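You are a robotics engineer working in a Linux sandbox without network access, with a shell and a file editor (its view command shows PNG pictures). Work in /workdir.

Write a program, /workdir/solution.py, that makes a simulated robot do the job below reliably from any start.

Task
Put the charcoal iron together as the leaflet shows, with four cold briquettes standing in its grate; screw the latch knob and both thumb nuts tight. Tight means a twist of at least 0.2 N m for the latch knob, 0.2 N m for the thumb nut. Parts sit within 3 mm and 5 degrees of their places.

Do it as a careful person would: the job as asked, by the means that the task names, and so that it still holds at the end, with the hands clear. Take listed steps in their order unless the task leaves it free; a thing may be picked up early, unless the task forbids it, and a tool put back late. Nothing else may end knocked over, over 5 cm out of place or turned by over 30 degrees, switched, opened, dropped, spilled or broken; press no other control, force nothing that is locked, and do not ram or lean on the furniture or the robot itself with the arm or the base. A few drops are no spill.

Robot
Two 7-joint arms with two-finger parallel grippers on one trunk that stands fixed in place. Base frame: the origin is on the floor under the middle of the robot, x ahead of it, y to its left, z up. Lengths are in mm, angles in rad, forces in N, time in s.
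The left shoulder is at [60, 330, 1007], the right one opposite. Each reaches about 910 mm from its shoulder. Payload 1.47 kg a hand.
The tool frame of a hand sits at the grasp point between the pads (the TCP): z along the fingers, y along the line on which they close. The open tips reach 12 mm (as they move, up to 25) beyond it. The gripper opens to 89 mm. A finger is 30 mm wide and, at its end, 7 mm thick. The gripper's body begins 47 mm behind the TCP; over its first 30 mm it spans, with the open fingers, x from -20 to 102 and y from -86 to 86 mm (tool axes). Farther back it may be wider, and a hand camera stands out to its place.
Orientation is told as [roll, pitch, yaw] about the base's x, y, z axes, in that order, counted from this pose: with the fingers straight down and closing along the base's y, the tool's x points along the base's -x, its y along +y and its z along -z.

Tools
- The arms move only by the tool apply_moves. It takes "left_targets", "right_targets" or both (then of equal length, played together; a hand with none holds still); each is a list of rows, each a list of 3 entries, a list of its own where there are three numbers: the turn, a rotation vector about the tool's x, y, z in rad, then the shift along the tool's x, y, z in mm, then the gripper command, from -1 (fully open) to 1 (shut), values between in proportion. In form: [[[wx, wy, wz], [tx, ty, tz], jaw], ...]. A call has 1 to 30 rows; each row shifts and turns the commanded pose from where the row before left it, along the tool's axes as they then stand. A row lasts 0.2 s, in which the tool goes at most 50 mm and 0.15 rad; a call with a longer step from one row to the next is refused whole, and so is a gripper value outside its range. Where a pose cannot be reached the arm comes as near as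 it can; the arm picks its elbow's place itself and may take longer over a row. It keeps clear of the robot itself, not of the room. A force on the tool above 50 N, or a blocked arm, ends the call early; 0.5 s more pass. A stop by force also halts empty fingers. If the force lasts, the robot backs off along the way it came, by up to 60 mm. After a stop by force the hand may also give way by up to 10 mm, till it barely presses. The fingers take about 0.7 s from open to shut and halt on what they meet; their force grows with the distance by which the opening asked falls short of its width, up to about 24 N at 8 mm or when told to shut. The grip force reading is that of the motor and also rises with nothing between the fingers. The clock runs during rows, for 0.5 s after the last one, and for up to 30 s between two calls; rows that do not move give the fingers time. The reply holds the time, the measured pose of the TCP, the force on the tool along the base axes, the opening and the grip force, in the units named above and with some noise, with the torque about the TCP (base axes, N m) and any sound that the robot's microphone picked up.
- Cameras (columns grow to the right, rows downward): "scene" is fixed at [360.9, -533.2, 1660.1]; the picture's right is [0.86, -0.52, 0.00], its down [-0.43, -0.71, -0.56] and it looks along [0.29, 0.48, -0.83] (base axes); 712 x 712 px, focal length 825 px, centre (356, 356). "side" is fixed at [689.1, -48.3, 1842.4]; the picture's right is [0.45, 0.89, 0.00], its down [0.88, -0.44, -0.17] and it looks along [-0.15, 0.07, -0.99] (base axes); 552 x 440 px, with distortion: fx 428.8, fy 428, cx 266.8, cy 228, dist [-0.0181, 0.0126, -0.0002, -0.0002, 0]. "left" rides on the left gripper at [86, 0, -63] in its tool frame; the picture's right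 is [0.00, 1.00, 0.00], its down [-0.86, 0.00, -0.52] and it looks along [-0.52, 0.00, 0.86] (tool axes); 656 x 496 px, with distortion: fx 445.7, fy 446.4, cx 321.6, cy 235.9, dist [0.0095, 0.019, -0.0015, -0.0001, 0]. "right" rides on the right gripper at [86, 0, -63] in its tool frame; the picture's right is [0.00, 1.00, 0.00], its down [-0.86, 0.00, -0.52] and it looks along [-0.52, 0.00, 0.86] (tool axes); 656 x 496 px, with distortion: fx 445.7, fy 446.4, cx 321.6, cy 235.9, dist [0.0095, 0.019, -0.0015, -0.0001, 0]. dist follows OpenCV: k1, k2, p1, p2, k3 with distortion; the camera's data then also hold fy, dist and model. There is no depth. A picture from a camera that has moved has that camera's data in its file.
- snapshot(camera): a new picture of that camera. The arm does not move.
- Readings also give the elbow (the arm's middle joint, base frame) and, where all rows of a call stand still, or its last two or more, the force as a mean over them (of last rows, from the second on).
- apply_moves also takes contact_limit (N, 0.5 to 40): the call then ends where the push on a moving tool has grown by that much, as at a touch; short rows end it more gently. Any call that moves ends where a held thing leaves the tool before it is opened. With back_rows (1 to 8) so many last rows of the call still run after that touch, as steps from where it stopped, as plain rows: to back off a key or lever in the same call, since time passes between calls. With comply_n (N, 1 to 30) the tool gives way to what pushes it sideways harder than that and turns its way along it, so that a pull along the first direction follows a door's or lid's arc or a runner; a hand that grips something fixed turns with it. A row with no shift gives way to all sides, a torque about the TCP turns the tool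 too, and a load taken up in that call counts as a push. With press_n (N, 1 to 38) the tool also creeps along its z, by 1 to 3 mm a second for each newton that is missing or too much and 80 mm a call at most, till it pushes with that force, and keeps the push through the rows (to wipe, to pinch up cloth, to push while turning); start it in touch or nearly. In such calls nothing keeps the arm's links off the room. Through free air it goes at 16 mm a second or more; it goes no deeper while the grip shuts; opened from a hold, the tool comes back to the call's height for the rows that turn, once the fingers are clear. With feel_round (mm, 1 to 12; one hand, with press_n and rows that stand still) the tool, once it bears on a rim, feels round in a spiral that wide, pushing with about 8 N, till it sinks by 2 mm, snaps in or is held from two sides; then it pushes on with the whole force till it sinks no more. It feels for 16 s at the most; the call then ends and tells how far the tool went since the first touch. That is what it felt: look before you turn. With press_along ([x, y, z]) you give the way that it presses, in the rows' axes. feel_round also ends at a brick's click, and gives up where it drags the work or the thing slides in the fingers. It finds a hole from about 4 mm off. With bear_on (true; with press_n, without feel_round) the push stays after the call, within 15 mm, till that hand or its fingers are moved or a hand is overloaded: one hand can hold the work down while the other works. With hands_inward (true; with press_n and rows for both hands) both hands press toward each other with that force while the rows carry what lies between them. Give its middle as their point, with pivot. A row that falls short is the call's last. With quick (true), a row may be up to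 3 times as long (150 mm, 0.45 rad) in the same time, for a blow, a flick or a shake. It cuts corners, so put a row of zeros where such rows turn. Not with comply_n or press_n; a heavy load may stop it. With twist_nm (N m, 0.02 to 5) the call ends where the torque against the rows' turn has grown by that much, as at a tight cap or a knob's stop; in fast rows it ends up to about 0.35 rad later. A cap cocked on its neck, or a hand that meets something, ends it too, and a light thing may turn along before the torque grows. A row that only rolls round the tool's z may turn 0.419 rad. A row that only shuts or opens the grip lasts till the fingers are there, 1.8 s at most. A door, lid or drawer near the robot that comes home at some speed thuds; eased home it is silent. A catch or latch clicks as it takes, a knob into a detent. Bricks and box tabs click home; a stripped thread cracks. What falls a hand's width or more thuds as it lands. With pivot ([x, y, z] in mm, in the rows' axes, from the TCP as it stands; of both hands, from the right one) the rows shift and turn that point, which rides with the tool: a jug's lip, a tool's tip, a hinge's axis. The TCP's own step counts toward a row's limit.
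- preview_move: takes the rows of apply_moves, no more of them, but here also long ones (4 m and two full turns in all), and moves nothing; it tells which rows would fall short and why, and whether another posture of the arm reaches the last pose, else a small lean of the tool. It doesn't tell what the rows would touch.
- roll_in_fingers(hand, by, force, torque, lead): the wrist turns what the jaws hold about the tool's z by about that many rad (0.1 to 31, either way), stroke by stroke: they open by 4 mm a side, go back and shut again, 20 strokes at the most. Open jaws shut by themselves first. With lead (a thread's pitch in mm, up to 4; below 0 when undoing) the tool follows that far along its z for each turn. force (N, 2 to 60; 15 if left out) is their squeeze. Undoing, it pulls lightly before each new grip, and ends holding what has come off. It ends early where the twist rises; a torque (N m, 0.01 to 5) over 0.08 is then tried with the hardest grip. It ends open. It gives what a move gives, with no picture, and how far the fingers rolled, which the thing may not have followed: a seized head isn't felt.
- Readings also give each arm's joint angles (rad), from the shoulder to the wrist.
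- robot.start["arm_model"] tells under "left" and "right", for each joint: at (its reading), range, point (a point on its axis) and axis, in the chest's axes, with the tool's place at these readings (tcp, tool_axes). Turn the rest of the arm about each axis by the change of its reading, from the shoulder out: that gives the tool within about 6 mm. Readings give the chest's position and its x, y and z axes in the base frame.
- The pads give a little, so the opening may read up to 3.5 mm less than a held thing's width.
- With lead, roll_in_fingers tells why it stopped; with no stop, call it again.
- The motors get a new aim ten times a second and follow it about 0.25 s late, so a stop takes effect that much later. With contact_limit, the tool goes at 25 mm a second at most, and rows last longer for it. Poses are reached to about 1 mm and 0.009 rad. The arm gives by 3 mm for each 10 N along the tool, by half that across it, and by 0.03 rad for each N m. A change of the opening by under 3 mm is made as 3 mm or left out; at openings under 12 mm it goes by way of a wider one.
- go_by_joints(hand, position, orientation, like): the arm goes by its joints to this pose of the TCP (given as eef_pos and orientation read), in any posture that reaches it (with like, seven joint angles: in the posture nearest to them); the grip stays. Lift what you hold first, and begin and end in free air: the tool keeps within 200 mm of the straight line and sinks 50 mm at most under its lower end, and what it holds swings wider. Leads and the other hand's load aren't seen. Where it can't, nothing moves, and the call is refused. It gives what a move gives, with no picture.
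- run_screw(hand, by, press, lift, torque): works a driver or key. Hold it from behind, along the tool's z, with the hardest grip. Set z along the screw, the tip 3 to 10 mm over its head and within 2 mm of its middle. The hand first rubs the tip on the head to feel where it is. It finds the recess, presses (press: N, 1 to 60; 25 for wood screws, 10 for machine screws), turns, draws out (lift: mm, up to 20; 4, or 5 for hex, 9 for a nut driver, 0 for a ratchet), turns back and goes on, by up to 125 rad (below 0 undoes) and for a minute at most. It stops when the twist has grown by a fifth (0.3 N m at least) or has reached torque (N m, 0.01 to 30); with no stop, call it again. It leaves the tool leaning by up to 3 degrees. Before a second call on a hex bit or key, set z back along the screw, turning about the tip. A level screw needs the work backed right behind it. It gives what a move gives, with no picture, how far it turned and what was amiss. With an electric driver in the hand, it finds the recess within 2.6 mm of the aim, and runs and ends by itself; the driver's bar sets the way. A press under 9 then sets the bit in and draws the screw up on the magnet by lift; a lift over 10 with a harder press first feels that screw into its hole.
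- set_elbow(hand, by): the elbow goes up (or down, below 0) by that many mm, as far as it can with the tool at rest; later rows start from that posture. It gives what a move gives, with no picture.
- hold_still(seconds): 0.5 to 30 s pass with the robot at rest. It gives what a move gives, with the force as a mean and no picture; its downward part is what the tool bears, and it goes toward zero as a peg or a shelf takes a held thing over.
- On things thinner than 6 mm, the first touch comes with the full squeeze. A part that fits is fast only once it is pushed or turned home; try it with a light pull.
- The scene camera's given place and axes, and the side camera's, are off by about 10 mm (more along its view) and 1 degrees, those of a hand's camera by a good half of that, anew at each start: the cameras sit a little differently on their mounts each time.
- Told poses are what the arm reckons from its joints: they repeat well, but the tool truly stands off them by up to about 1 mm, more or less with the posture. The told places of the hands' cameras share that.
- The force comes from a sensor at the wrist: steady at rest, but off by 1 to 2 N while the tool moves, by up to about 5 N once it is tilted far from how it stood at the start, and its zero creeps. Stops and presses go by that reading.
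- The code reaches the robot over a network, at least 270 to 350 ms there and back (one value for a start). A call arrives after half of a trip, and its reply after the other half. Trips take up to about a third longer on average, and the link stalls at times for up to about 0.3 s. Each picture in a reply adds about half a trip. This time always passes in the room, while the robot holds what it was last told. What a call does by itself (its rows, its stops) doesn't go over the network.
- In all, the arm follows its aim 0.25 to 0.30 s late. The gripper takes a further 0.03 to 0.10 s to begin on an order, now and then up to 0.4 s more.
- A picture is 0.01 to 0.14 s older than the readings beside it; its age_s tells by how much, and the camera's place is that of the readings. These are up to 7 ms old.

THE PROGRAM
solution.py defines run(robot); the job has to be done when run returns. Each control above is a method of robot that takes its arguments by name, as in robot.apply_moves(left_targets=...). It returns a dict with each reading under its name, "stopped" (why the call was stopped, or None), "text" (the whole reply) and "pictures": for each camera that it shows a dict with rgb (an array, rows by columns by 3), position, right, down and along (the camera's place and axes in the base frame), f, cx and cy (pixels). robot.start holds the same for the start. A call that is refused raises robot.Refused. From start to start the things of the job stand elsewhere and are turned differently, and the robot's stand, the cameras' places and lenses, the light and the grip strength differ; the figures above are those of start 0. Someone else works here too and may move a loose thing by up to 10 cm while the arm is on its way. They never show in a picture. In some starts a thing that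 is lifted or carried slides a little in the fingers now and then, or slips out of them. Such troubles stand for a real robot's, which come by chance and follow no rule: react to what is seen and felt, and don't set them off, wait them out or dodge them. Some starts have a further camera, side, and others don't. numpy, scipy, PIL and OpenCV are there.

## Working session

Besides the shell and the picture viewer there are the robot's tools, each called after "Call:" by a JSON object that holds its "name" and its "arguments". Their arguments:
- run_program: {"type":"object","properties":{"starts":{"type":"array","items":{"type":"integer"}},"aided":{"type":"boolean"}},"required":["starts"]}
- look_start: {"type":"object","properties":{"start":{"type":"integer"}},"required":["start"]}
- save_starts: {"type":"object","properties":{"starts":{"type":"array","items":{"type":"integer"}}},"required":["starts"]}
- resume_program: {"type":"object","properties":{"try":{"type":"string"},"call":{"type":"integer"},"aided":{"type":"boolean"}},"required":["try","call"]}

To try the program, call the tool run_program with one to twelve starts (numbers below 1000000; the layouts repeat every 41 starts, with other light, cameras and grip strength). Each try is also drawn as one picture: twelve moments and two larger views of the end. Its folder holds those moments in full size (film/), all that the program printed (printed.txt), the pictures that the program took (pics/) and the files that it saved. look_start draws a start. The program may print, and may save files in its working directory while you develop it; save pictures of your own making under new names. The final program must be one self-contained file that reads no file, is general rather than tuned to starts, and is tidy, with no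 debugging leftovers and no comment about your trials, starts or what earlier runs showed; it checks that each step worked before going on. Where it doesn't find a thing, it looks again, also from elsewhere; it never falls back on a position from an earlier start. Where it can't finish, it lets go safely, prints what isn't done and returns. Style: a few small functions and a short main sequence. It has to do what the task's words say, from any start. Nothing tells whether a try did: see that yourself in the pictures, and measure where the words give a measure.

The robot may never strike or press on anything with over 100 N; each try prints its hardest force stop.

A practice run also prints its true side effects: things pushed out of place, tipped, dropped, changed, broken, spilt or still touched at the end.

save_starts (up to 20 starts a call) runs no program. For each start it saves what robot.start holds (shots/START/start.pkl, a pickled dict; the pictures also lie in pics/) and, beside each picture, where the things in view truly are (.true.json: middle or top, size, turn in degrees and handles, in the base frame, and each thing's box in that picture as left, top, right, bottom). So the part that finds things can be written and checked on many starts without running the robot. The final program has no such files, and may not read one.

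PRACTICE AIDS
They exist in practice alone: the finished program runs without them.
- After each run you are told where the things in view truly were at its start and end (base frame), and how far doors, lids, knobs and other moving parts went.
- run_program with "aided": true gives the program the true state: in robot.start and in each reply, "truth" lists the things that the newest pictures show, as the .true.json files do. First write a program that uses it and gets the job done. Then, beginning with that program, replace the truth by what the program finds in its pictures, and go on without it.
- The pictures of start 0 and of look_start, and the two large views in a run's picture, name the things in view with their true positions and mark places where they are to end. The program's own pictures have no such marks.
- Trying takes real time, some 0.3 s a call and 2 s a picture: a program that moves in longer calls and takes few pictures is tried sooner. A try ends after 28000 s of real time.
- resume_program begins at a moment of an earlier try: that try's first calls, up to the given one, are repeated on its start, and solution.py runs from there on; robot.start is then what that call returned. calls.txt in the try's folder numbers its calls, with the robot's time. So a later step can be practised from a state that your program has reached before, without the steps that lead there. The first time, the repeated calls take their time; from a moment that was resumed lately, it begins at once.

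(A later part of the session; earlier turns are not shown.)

View /workdir/view/m1.png

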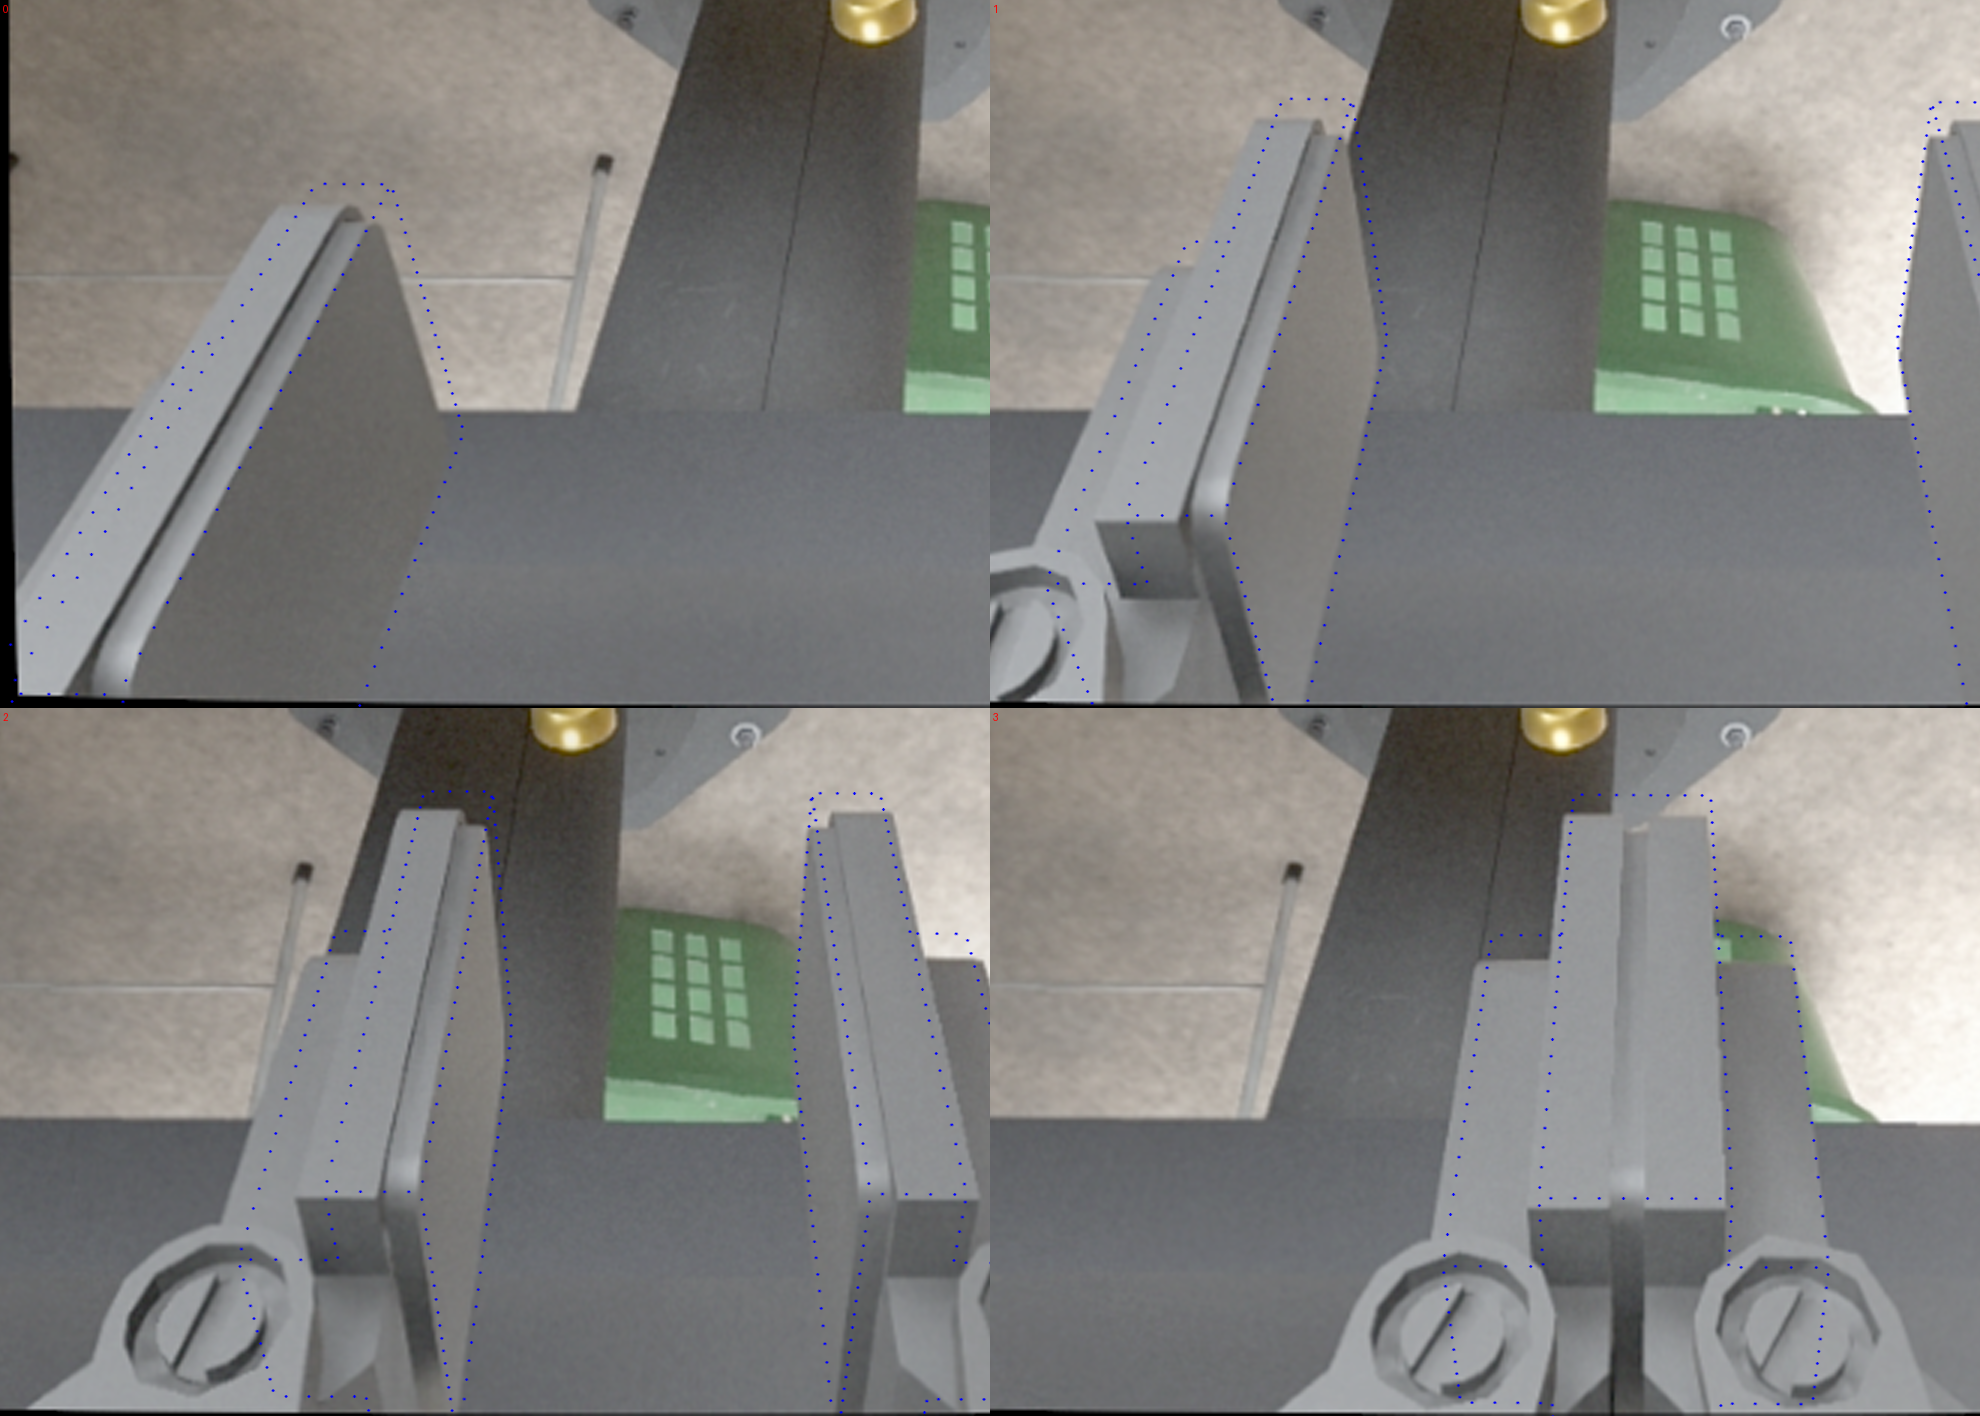

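```bash
cd /workdir && ls -la . dev dev/src runs && wc -l dev/*.py dev/src/*.py
```

```text
.:
total 40
drwxr-xr-x  8 agent agent 4096 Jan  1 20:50 .
drwxr-xr-x 22 root  root  4096 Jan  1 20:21 ..
drwxr-xr-x  4 agent agent 4096 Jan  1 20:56 dev
drwxr-xr-x  2 agent agent 4096 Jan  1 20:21 pics
drwxr-xr-x  6 agent agent 4096 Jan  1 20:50 runs
drwxr-xr-x 33 agent agent 4096 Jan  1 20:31 shots
-rw-r--r--  1 agent agent 1769 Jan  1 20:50 solution.py
drwxr-xr-x  3 agent agent 4096 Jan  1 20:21 start0
drwxr-xr-x  2 agent agent 4096 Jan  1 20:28 view

dev:
total 96
drwxr-xr-x 4 agent agent  4096 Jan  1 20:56 .
drwxr-xr-x 8 agent agent  4096 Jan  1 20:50 ..
drwxr-xr-x 2 agent agent  4096 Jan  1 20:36 __pycache__
-rw-r--r-- 1 agent agent  3167 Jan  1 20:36 base.py
-rw-r--r-- 1 agent agent   149 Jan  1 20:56 build.py
-rw-r--r-- 1 agent agent  7909 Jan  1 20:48 fix0.pkl
-rw-r--r-- 1 agent agent  1795 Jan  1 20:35 kin.py
-rw-r--r-- 1 agent agent   361 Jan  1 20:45 load0.py
-rw-r--r-- 1 agent agent   807 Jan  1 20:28 mont.py
-rw-r--r-- 1 agent agent  4440 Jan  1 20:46 par.py
-rw-r--r-- 1 agent agent  3501 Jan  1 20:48 par0.pkl
-rw-r--r-- 1 agent agent  1517 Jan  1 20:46 s1.py
-rw-r--r-- 1 agent agent  2161 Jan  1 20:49 s2.py
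-rw-r--r-- 1 agent agent 13240 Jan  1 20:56 sol.py
drwxr-xr-x 2 agent agent  4096 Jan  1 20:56 src
-rw-r--r-- 1 agent agent   937 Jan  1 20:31 truth.py
-rw-r--r-- 1 agent agent  8543 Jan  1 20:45 vis0.py

dev/src:
total 28
drwxr-xr-x 2 agent agent 4096 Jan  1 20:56 .
drwxr-xr-x 4 agent agent 4096 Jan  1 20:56 ..
-rw-r--r-- 1 agent agent 6206 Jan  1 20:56 1_geometry.py
-rw-r--r-- 1 agent agent  299 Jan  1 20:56 2_models.py
-rw-r--r-- 1 agent agent 6736 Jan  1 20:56 3_vision.py

runs:
total 24
drwxr-xr-x 6 agent agent 4096 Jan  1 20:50 .
drwxr-xr-x 8 agent agent 4096 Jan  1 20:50 ..
drwxr-xr-x 4 agent agent 4096 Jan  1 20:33 003_start0
drwxr-xr-x 4 agent agent 4096 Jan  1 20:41 004_start0
drwxr-xr-x 4 agent agent 4096 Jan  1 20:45 005_start0
drwxr-xr-x 4 agent agent 4096 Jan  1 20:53 006_start0
   61 dev/base.py
    3 dev/build.py
   34 dev/kin.py
    8 dev/load0.py
   16 dev/mont.py
   59 dev/par.py
   17 dev/s1.py
   31 dev/s2.py
  280 dev/sol.py
   13 dev/truth.py
  135 dev/vis0.py
  154 dev/src/1_geometry.py
   10 dev/src/2_models.py
  117 dev/src/3_vision.py
  938 total
```

```bash
cd /workdir && cat dev/src/1_geometry.py dev/src/2_models.py dev/src/3_vision.py dev/build.py
```

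```text
"""Assembles the charcoal iron in the order of its leaflet.

Poses are 4 x 4 matrices in the base frame, lengths are in mm. Every part has a model made of
convex solids, which is fitted to the edges in the hand cameras' pictures and also serves to
plan grasps and paths that touch nothing else.
"""
import itertools
from functools import lru_cache

import cv2
import numpy as np
from numpy.linalg import inv, norm
from scipy.interpolate import CubicSpline
from scipy.spatial import ConvexHull
from scipy.spatial.transform import Rotation


class Setback(Exception):
    """A step did not work and may be tried again."""


# ---------------------------------------------------------------- geometry

def pose(shift=(0, 0, 0), turn=(0, 0, 0)):
    matrix = np.eye(4)
    matrix[:3, :3] = Rotation.from_rotvec(turn).as_matrix()
    matrix[:3, 3] = shift
    return matrix


def at(x=0.0, y=0.0, z=0.0):
    return pose((x, y, z))


def spun(axis, degrees):
    return pose(turn=np.eye(3)["xyz".index(axis)] * np.radians(degrees))


def vector(matrix):
    """Shift and rotation vector of a pose."""
    return np.r_[matrix[:3, 3], Rotation.from_matrix(matrix[:3, :3]).as_rotvec()]


def moved(matrix, points):
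    return points @ matrix[:3, :3].T + matrix[:3, 3]


def lean(matrix):
    """Degrees between a pose's z axis and the vertical."""
    return np.degrees(np.arccos(np.clip(matrix[2, 2], -1, 1)))


def heading(matrix):
    return np.degrees(np.arctan2(matrix[1, 0], matrix[0, 0]))


def ramp(value, low, high):
    return np.clip((value - low) / (high - low), 0, 1)


def circle(radius, x=0.0, y=0.0, corners=24):
    angle = np.arange(corners) * 2 * np.pi / corners
    return np.c_[x + radius * np.cos(angle), y + radius * np.sin(angle)]


def prism(outline, bottom, top):
    return np.array([(x, y, z) for x, y in outline for z in (bottom, top)])


def box(x0, x1, y0, y1, z0, z1):
    return np.array(list(itertools.product((x0, x1), (y0, y1), (z0, z1))), float)


def lathe(profile, x=0.0):
    return np.array([(*point, z) for radius, z in profile for point in circle(radius, x)])


def rounded(length, width, radius):
    return np.concatenate([circle(radius, a * (length / 2 - radius), b * (width / 2 - radius))
                           for a in (1, -1) for b in (1, -1)])


def boat(stations, half_widths):
    x = np.linspace(stations[0], stations[-1], 20)
    y = CubicSpline(stations, half_widths)(x)
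    return np.r_[np.c_[x, y], np.c_[x, -y]]


BRASS, DARK, BROWN, STEEL, WOOD = range(5)
EDGE = np.dtype([("point", float, 3), ("along", float, 3), ("faces", float, (2, 3)),
                 ("length", float), ("colour", int), ("solid", int)])


class Shape:
    """Convex solids as (colour, corners), with round holes as (radius, x, y, z, facing)."""

    def __init__(self, solids, holes=(), spacing=3.0):
        hulls = [ConvexHull(corners) for _, corners in solids]
        planes = [np.unique(hull.equations.round(4), axis=0) for hull in hulls]
        self.planes = np.concatenate(planes)
        self.first = np.cumsum([0] + [len(p) for p in planes[:-1]])
        self.colours = np.array([colour for colour, _ in solids])
        self.corners = np.concatenate([hull.points[hull.vertices] for hull in hulls])
        self.middle = (self.corners.min(0) + self.corners.max(0)) / 2
        self.radius = norm(self.corners - self.middle, axis=1).max()
        edges = np.array([(*edge, self.colours[k], k) for k, hull in enumerate(hulls)
                          for edge in self._hull_edges(hull, spacing)], EDGE)
        rims = [((x + radius * c, y + radius * s, z), (-s, c, 0), [(0, 0, facing)] * 2, radius / 2, 0, -1)
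                for radius, x, y, z, facing in holes for c, s in circle(1, corners=12)]
        self.edges = np.r_[edges[~self._seams(edges)], np.array(rims, EDGE)]

    @staticmethod
    def _hull_edges(hull, spacing):
        for face, neighbours in enumerate(hull.neighbors):
            for k, other in enumerate(neighbours):
                normals = hull.equations[[face, other], :3]
                if other > face and normals[0] @ normals[1] < 0.99999:
                    a, b = hull.points[np.delete(hull.simplices[face], k)]
                    length = norm(b - a)
                    count = max(1, round(length / spacing))
                    for i in range(count):
                        yield a + (b - a) * (i + 0.5) / count, (b - a) / length, normals, length / count

    def _seams(self, edges):
        """Which edges only mark where one solid runs on into another."""
        across = edges["faces"][:, 0] - edges["faces"][:, 1]
        across *= 0.3 / norm(across, axis=1, keepdims=True)
        inside = edges["point"] - 0.05 * edges["faces"].sum(1)
        foreign = np.arange(len(self.first)) != edges["solid"][:, None]
        return (((self.gaps(inside + across) < 0) | (self.gaps(inside - across) < 0)) & foreign).any(1)

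    def gaps(self, points):
        """How far each point lies outside each solid, below 0 when inside."""
        return np.maximum.reduceat(points @ self.planes[:, :3].T + self.planes[:, 3], self.first, 1)

    def entries(self, eye, points, swell=-0.03):
        """Where the ray from the eye (0) to each point (1) enters each solid; inf for a miss."""
        near = self.planes[:, :3] @ eye + self.planes[:, 3] - swell
        far = points @ self.planes[:, :3].T + self.planes[:, 3] - swell
        crossing = near / (near - far + 1e-12)
        enter = np.maximum.reduceat(np.where(far < near, crossing, 0), self.first, 1)
        leave = np.minimum.reduceat(np.where(far < near, 9, crossing), self.first, 1)
        return np.where(enter < leave, enter, np.inf)

    def seen_from(self, eye):
        """The edges that show from a point, and which of them are outlines."""
        edges = self.edges
        front = np.einsum("nij,nj->ni", edges["faces"], eye - edges["point"]) > 0
        sharp = (edges["faces"][:, 0] * edges["faces"][:, 1]).sum(1) < 0.75
        outline = front[:, 0] != front[:, 1]
        shown = outline | (front[:, 0] & (sharp | (edges["solid"] < 0)))
        shown[shown] = self.entries(eye, edges["point"][shown]).min(1) > 0.997
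        return edges[shown], outline[shown]


# ---------------------------------------------------------------- the parts and the hand

CAMERA = pose((86.7, -0.7, -62.8), np.radians((-24.42, -24.42, 87.53)))


def tip(width):
    """How far the finger tips reach beyond the TCP."""
    return np.sqrt(55 ** 2 - (width / 2 - 8.5) ** 2) - 29.7


# ---------------------------------------------------------------- fitting models to pictures

def colour_maps(rgb):
    """Contrast channels, and how much each pixel looks like each material."""
    smooth = cv2.GaussianBlur(rgb.astype(np.float32), (0, 0), 0.9)
    red, green, blue = np.log(smooth + 14).transpose(2, 0, 1)
    redness, yellowness = red - green, green - blue
    dimness = np.percentile(green, 80) - green
    glare = ramp(smooth[..., 1], 232, 246) * ramp(redness, 0.06, 0.03)
    brass = np.maximum(ramp(yellowness - 0.9 * redness, 0.25, 0.4), 0.8 * glare)
    dark = ramp(dimness, 0.55, 0.9) * ramp(yellowness, 0.36, 0.22)
    brown = ramp(redness - 0.55 * yellowness, 0.06, 0.13) * ramp(redness, 0.13, 0.2)
    steel = ramp(yellowness, 0.14, 0.07) * ramp(redness, -0.08, -0.04) * (1 - dark)
    wood = ramp(yellowness, 0.14, 0.22) * (1 - brass) * (1 - brown) * (1 - dark)
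    contrast = np.dstack([(smooth.mean(2) / 255) ** 0.7, 1.5 * redness, 0.7 * yellowness])
    return contrast.astype(np.float32), np.stack([brass, dark, brown, steel, wood]).astype(np.float32)


def sample(image, pixels):
    pixels = pixels.astype(np.float32)
    return cv2.remap(image, pixels[..., 0], pixels[..., 1], cv2.INTER_LINEAR, borderMode=cv2.BORDER_REPLICATE)


class View:
    """One picture of a hand camera."""

    def __init__(self, arm, picture):
        self.arm, self.joints, self.width = arm, arm.joints, arm.width
        self.focal = np.array([picture["f"], picture.get("fy", picture["f"])])
        self.centre = np.array([picture["cx"], picture["cy"]])
        lens = np.c_[np.r_[np.diag(self.focal), [[0, 0]]], [*self.centre, 1]]
        rgb = cv2.undistort(picture["rgb"], lens, np.array(picture.get("dist", np.zeros(5)), float))
        self.size = np.array(rgb.shape[1::-1])
        self.contrast, self.materials = colour_maps(rgb)
        axes = np.c_[picture["right"], picture["down"], picture["along"]]
        self.told = pose(picture["position"], Rotation.from_matrix(axes).as_rotvec())
        self.update()

    def update(self):
        """Works the arm's present calibration into the poses of tool and camera."""
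        self.tool = self.arm.correction(self.joints) @ self.told @ inv(CAMERA)
        self.pose = self.tool @ self.arm.camera()

    def project(self, local):
        return local[..., :2] / np.maximum(local[..., 2:], 1) * self.focal + self.centre

    def shows(self, points, screens):
        """Which points lie in the picture, clear of the fingers and of (shape, pose) screens."""
        local = moved(inv(self.pose), points)
        pixels = self.project(local)
        shown = (local[:, 2] > 45) & (pixels > 9).all(1) & (pixels < self.size - 9).all(1)
        for shape, place in screens:
            back = inv(place)
            eye, rest = moved(back, self.pose[:3, 3]), moved(back, points[shown])
            ray = (rest - eye) / norm(rest - eye, axis=1, keepdims=True)
            close = norm(np.cross(ray, shape.middle - eye), axis=1) < shape.radius + 2
            entries = shape.entries(eye, rest[close], 0.7).min(1)
            shown[np.flatnonzero(shown)[close]] = (1 - entries) * norm(rest[close] - eye, axis=1) < 2.5
        return shown

    def contours(self, shape, place, screens):
        """Visible edges, their points as the camera has them, outward normals and lengths in pixels."""
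        local = inv(self.pose) @ place
        edges, outline = shape.seen_from(inv(local)[:3, 3])
        shown = self.shows(moved(place, edges["point"]), screens)
        edges, outline = edges[shown], outline[shown]
        points = moved(local, edges["point"])
        pixels = self.project(points)
        along = self.project(points + 0.1 * edges["along"] @ local[:3, :3].T) - pixels
        outward = self.project(points + 0.1 * edges["faces"].sum(1) @ local[:3, :3].T) - pixels
        scale = norm(along, axis=1) + 1e-9
        normals = np.c_[-along[:, 1], along[:, 0]] / scale[:, None]
        normals *= np.where((normals * outward).sum(1) < 0, -1, 1)[:, None]
        return np.where(outline, edges["colour"], -1), points, normals, 10 * scale * edges["length"]

    def responses(self, colours, pixels, normals, reach):
        """How much the picture looks like each edge at each pixel step along its normal."""
        lines = pixels[:, None] + normals[:, None] * np.arange(-reach - 3, reach + 4)[:, None]
        profile = sample(self.contrast, lines)
        strength = norm(profile[:, 4:-2] - profile[:, 2:-4], axis=2)
        fitting = np.full_like(strength, 0.55)
        for colour in set(colours) - {-1}:
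            inside = sample(self.materials[colour], lines[colours == colour])
            fitting[colours == colour] = (0.3 + 0.7 * inside[:, :-6]) * (1 - 0.6 * inside[:, 6:])
        return strength, fitting

    def match(self, shape, place, screens, reach):
        """For each visible edge: its point, normal, offset to the edge found, weight and length."""
        colours, points, normals, lengths = self.contours(shape, place, screens)
        if not len(points):
            return points, normals, lengths, lengths, lengths
        strength, fitting = self.responses(colours, self.project(points), normals, reach + 1)
        before, here, after = strength[:, :-2], strength[:, 1:-1], strength[:, 2:]
        steps = np.arange(-reach, reach + 1)
        merit = (here >= np.maximum(before, after)) * here / (here + 0.08) * fitting[:, 1:-1]
        best = np.arange(len(points)), (merit * np.exp(-0.5 * (steps / reach) ** 2)).argmax(1)
        bend = np.minimum(before[best] + after[best] - 2 * here[best], -1e-6)
        offsets = steps[best[1]] + np.clip(0.5 * (before[best] - after[best]) / bend, -0.5, 0.5)
        weights = ramp(here[best], 0.015, 0.06) * (merit[best] > 0) * ramp(fitting[:, 1:-1][best], 0, 0.6)
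        return points, normals, offsets, weights, np.minimum(lengths, 12)

    def equations(self, shape, place, screens, reach):
        """Normal equations of the edge offsets for a small move of the shape in the camera's frame."""
        points, normals, offsets, weights, lengths = self.match(shape, place, screens, reach)
        outward = (normals * (self.project(points) - self.centre)).sum(1)
        slope = np.c_[normals * self.focal, -outward] / points[:, 2:]
        rows = np.c_[slope, np.cross(points, slope)]
        weights = weights * lengths / 25 / (1 + (offsets / (0.3 * reach)) ** 2) * min(1, 4 / reach)
        return rows.T @ (rows * weights[:, None]), rows.T @ (weights * offsets)


def adjoint(matrix):
    """Carries a small move, as shift and turn, out of a pose's own frame."""
    turn = matrix[:3, :3]
    return np.block([[turn, np.cross(matrix[:3, 3], turn.T).T], [np.zeros((3, 3)), turn]])

import glob
src=''.join(open(f).read() for f in sorted(glob.glob('/workdir/dev/src/*.py')))
open('/workdir/dev/sol.py','w').write(src.rstrip()+'\n')
```

View /workdir/start0/pics/000_scene.png

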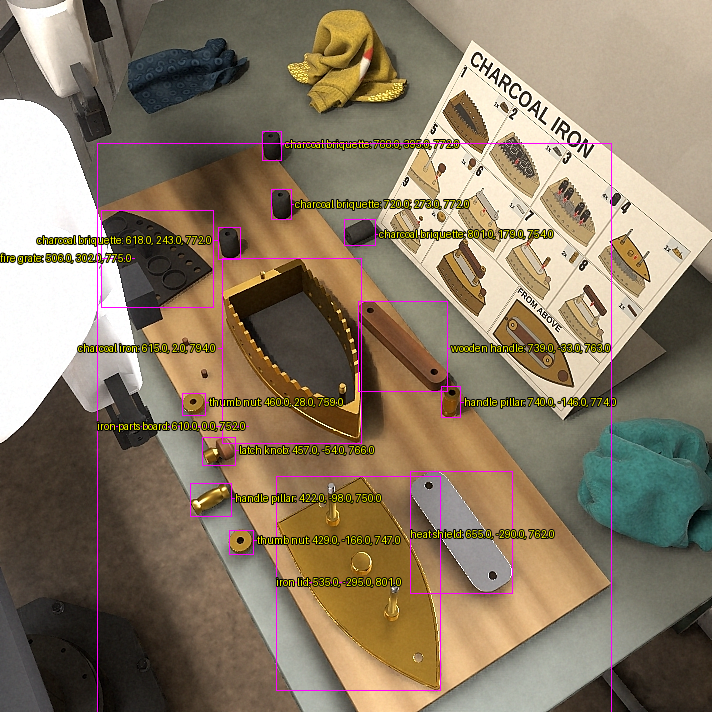

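```bash
cd /workdir && cat dev/kin.py dev/base.py dev/truth.py dev/load0.py dev/mont.py solution.py
```

```text
import numpy as np
from scipy.spatial.transform import Rotation as Rot
DOWN=np.diag([-1.,1,-1])
def rv(v): return Rot.from_rotvec(v).as_matrix()
def ori(yaw,tilt=0):
    return Rot.from_euler('z',yaw,degrees=True).as_matrix()@DOWN@Rot.from_euler('y',tilt,degrees=True).as_matrix()
def pose(r,h):
    return Rot.from_euler('xyz',r[h+'_orientation']).as_matrix()@DOWN, np.array(r[h+'_eef_pos'],float)
class Chain:
    def __init__(s,m,chest):
        s.at=np.array(m['at']);s.lo,s.hi=np.array(m['range']).T
        s.pt=np.array(m['point'])+chest;s.ax=np.array(m['axis']);s.ax/=np.linalg.norm(s.ax,axis=1)[:,None]
        s.tcp=np.array(m['tcp'])+chest;s.R=Rot.from_matrix(np.array(m['tool_axes']).T).as_matrix()
    def fk(s,q):
        q=np.atleast_2d(q);n=len(q)
        R=np.tile(np.eye(3),(n,1,1));t=np.zeros((n,3));P=[];A=[]
        for j in range(7):
            P.append(R@s.pt[j]+t);A.append(R@s.ax[j])
            R=R@rv((q[:,j]-s.at[j])[:,None]*s.ax[j]);t=P[-1]-R@s.pt[j]
        return R@s.R,R@s.tcp+t,np.stack(P,1),np.stack(A,1)
    def ik(s,R,p,q0,rest=None,it=40):
        q=np.array(np.atleast_2d(q0),float)
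        for i in range(it):
            Rc,pc,P,A=s.fk(q)
            e=np.c_[(p-pc)/300,Rot.from_matrix(R@Rc.transpose(0,2,1)).as_rotvec()]
            J=np.concatenate([np.cross(A,pc[:,None]-P)/300,A],2).transpose(0,2,1)
            Jp=J.transpose(0,2,1)@np.linalg.inv(J@J.transpose(0,2,1)+1e-3*np.eye(6))
            d=np.zeros_like(q)
            if i<it-8:
                d[:,[2,4]]=-0.2*q[:,[2,4]]
                d+=np.clip(s.lo+.4-q,0,None)-np.clip(q-s.hi+.4,0,None)
            d+=(Jp@(e-(J@d[...,None])[...,0])[...,None])[...,0]
            q=np.clip(q+d/np.maximum(1,np.abs(d).max(1)/.5)[:,None],s.lo+.05,s.hi-.05)
        return q,np.linalg.norm(e,axis=1)*300
import time,pickle,sys
sys.path.insert(0,'/workdir/dev')
from kin import *
np.set_printoptions(precision=2,suppress=True,linewidth=170)
CAM=np.array([86.6,-.7,-63]);LOOK=np.array([-.517,0,.856])
def rows(R0,p0,R1,p1,jaw,step=45,turn=0.14):
    w=Rot.from_matrix(R0.T@R1).as_rotvec()
    n=int(max(1,np.ceil(np.linalg.norm(w)/turn),np.ceil(np.linalg.norm(p1-p0)/step)))
    out=[];R=R0
    for i in range(n):
        out.append([(w/n).tolist(),(R.T@(p1-p0)/n).tolist(),jaw])
        R=R@rv(w/n)
    return out
class Bot:
    def __init__(s,robot):
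        s.rb=robot;s.r=robot.start;s.jaw={'left':-1,'right':-1};s.pics=[]
        m=robot.start.get('arm_model') or pickle.load(open('/workdir/shots/0/start.pkl','rb'))['arm_model']
        s.ch={h:Chain(m[h],np.array([0,0,1007.])) for h in s.jaw}
    def pose(s,h): return pose(s.r,h)
    def go(s,h,R=None,p=None,jaw=None,step=45,still=0,**k):
        R0,p0=s.pose(h)
        if jaw is not None: s.jaw[h]=jaw
        rr=rows(R0,p0,R0 if R is None else R,p0 if p is None else np.array(p,float),s.jaw[h],step)+[[[0,0,0],[0,0,0],s.jaw[h]]]*still
        for i in range(0,len(rr),30):
            s.r=s.rb.apply_moves(**{h+'_targets':rr[i:i+30]},**k)
            if s.r['stopped']: print('stopped',s.r['stopped']);break
        return s.r
    def solve(s,h,R,p):
        c=s.ch[h];d=p-c.pt[0];az=np.arctan2(d[1],d[0])*c.ax[0][2]
        seeds=[[az,.3,0,1.8,a,b,e] for a,b in((0,1),(1,1),(-1,1),(0,-.5)) for e in(-2,0,2)]
        q,e=c.ik(R,p,seeds,it=50)
        cost=np.abs(q[:,[2,4]]).sum(1)+.05*np.abs(q-s.r[h+'_joint angles']).sum(1)+1e3*(e>1)+1e3*(q[:,3]<.55)
        i=cost.argmin()
        return q[i] if cost[i]<1e3 else None
    def jump(s,h,R,p):
        q=s.solve(h,R,np.array(p,float))
        if q is None: print('no ik',p);return False
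        try: s.r=s.rb.go_by_joints(hand=h,position=list(map(float,p)),orientation=Rot.from_matrix(R@DOWN).as_euler('xyz').tolist(),like=q.tolist())
        except s.rb.Refused as e: print('refused',e);return False
        if s.r['stopped']: print('stopped',s.r['stopped'])
        return True
    def reach(s,h,R,p,safe=1000):
        p=np.array(p,float)
        if s.solve(h,R,p) is None: print('no ik',p);return False
        R0,p0=s.pose(h)
        if p0[2]<safe-5: s.go(h,p=[*p0[:2],safe])
        if not s.jump(h,R,[*p[:2],max(safe,p[2])]): return False
        if p[2]<safe: s.go(h,R,p)
        return True
    def snap(s,h,tag=''):
        r=s.rb.snapshot(camera=h);p=dict(r['pictures'][h]);p['tag']=tag;p['cam']=h;p['truth']=r.get('truth')
        p['read']={k:v for k,v in s.r.items() if k not in('pictures','truth','text','arm_model')}
        s.pics.append(p);return p
    def view(s,h,T,yaw,tilt,d,tag='',low=875):
        R=ori(yaw,tilt);p=np.array(T)-d*R@LOOK-R@CAM
        while min(p[2]-25,(p+R@[102,0,-47])[2])<low: p=p-5*R@LOOK
        if s.reach(h,R,p): return s.snap(h,tag)
    def save(s): pickle.dump(s.pics,open('pics.pkl','wb'))
    def show(s,h,t=''):
        R,p=s.pose(h);r=s.r
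        print(t,'t',r['time'],p,np.array(r[h+'_orientation'])*57.3,'F',r[h+'_ft_force'],'T',r[h+'_torque'],'w',r[h+'_width'],r[h+'_gripper_force'],r['stopped'] or '')
import json,glob,sys
def things(s):
    out=[]
    for f in sorted(glob.glob(f'/workdir/shots/{s}/pics/*.true.json')):
        for t in json.load(open(f))['things']:
            if 'yaw' in t and not any(o['name']==t['name'] and o['centre']==t['centre'] for o in out): out.append(t)
    return out
ab={'fire grate':'G','charcoal briquette':'B','iron lid':'L','heat shield':'S','handle pillar':'P','wooden handle':'H','latch knob':'K','thumb nut':'N','charcoal iron':'I','iron parts board':'D','iron leaflet':'F'}
if __name__=='__main__':
    for s in sys.argv[1:]:
        T=sorted(things(s),key=lambda t:'DILSHGBPKNF'.find(ab.get(t['name'],'?')))
        D=T[0]['centre']
        print(s,D,' '.join(f"{ab.get(t['name'],t['name'])}({t['centre'][0]-D[0]:.0f},{t['centre'][1]-D[1]:.0f},{t['centre'][2]-D[2]:.0f}{'|%d'%t['yaw'] if (t['tilt'] or ab[t['name']] in 'DILSHGF') else ''}{'' if not t['tilt'] else '/T%d'%t['tilt']})" for t in T))
import pickle,sys; sys.path.insert(0,'/workdir/dev')
from vis0 import *
from mont import mont
np.set_printoptions(precision=2,suppress=True,linewidth=170)
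P=pickle.load(open('/workdir/runs/004_start0/pics.pkl','rb'));V=[View(p) for p in P]
F=pickle.load(open('/workdir/dev/fix0.pkl','rb'))
for i,v in enumerate(V): v.fix=F.get(i,F[v.p['cam']])
Y=(0,0,-np.pi/2)
import sys, numpy as np
from PIL import Image, ImageDraw
def mont(files, out, cols, size=None, labels=None):
    ims=[Image.open(f).convert('RGB') if isinstance(f,str) else Image.fromarray(f) for f in files]
    if size: ims=[i.resize((size,int(size*i.height/i.width)),Image.LANCZOS) for i in ims]
    w=max(i.width for i in ims);h=max(i.height for i in ims)
    rows=(len(ims)+cols-1)//cols
    M=Image.new('RGB',(w*cols,h*rows))
    d=ImageDraw.Draw(M)
    for k,i in enumerate(ims):
        M.paste(i,((k%cols)*w,(k//cols)*h))
        t=labels[k] if labels else (files[k] if isinstance(files[k],str) else str(k))
        d.text(((k%cols)*w+3,(k//cols)*h+3),str(t)[-40:],fill=(255,0,0))
    M.save(out)
if __name__=='__main__':
    mont(sys.argv[4:],sys.argv[1],int(sys.argv[2]),int(sys.argv[3]) or None)
import sys; sys.path.insert(0,'/workdir/dev')
from base import *
def run(robot):
    b=Bot(robot)
    R=ori(90,-59);cam=np.array([450,-200,1040]);b.jump('right',R,cam-R@CAM)
    for yaw in(180,90):
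        b.jump('left',ori(yaw),[450,130,960])
        for w in(89,50,28,12,0):
            b.go('left',jaw=1-2*w/88.8 if w<89 else -1,still=4);b.show('left',w)
            b.snap('right',f'{yaw} {w}')
            if yaw==180: b.snap('left',f'own {w}')
    b.jump('left',ori(180),[450,330,1000]);b.jump('right',ori(180),[500,-120,950])
    for w in(89,50,28,12,0):
        b.go('right',jaw=1-2*w/88.8 if w<89 else -1,still=4);b.snap('right',f'own {w}')
    b.save()
    def rep(t):
        b.r=robot.hold_still(seconds=.5);b.show('right',t)
    rep('start')
    for i in range(6):
        b.r=robot.apply_moves(right_targets=[[[0,0,0],[10,0,0],1]]);b.show('right','  now');rep('x10')
    for i in range(8):
        b.r=robot.apply_moves(right_targets=[[[0,0,0],[0,.3,0],1]]);rep('y.3')
    for i in range(3):
        b.r=robot.apply_moves(right_targets=[[[0,0,0],[0,0,10],1]]*3+[[[0,0,0],[0,0,0],1]]*2);b.show('right','  now');rep('z30')
    b.r=robot.apply_moves(right_targets=[[[0,0,0],[0,0,20],1]]*6,contact_limit=3);b.show('right','touch');print(b.r['text'][-300:]);rep('after')
    b.r=robot.apply_moves(right_targets=[[[0,0,0],[0,0,-10],1]]);rep('up10')
    b.r=robot.apply_moves(right_targets=[[[0,0,0],[0,0,1],1]]*14,contact_limit=2);b.show('right','touch');rep('after')
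    b.r=robot.apply_moves(right_targets=[[[0,0,0],[0,0,-10],1]]);rep('up10')
    b.r=robot.apply_moves(right_targets=[[[0,0,0],[0,0,1],1]]*2,press_n=10);b.show('right','press');print(b.r['text'][-200:]);rep('after')
    b.r=robot.apply_moves(right_targets=[[[0,0,0],[0,0,-10],1]]);rep('up10')
```

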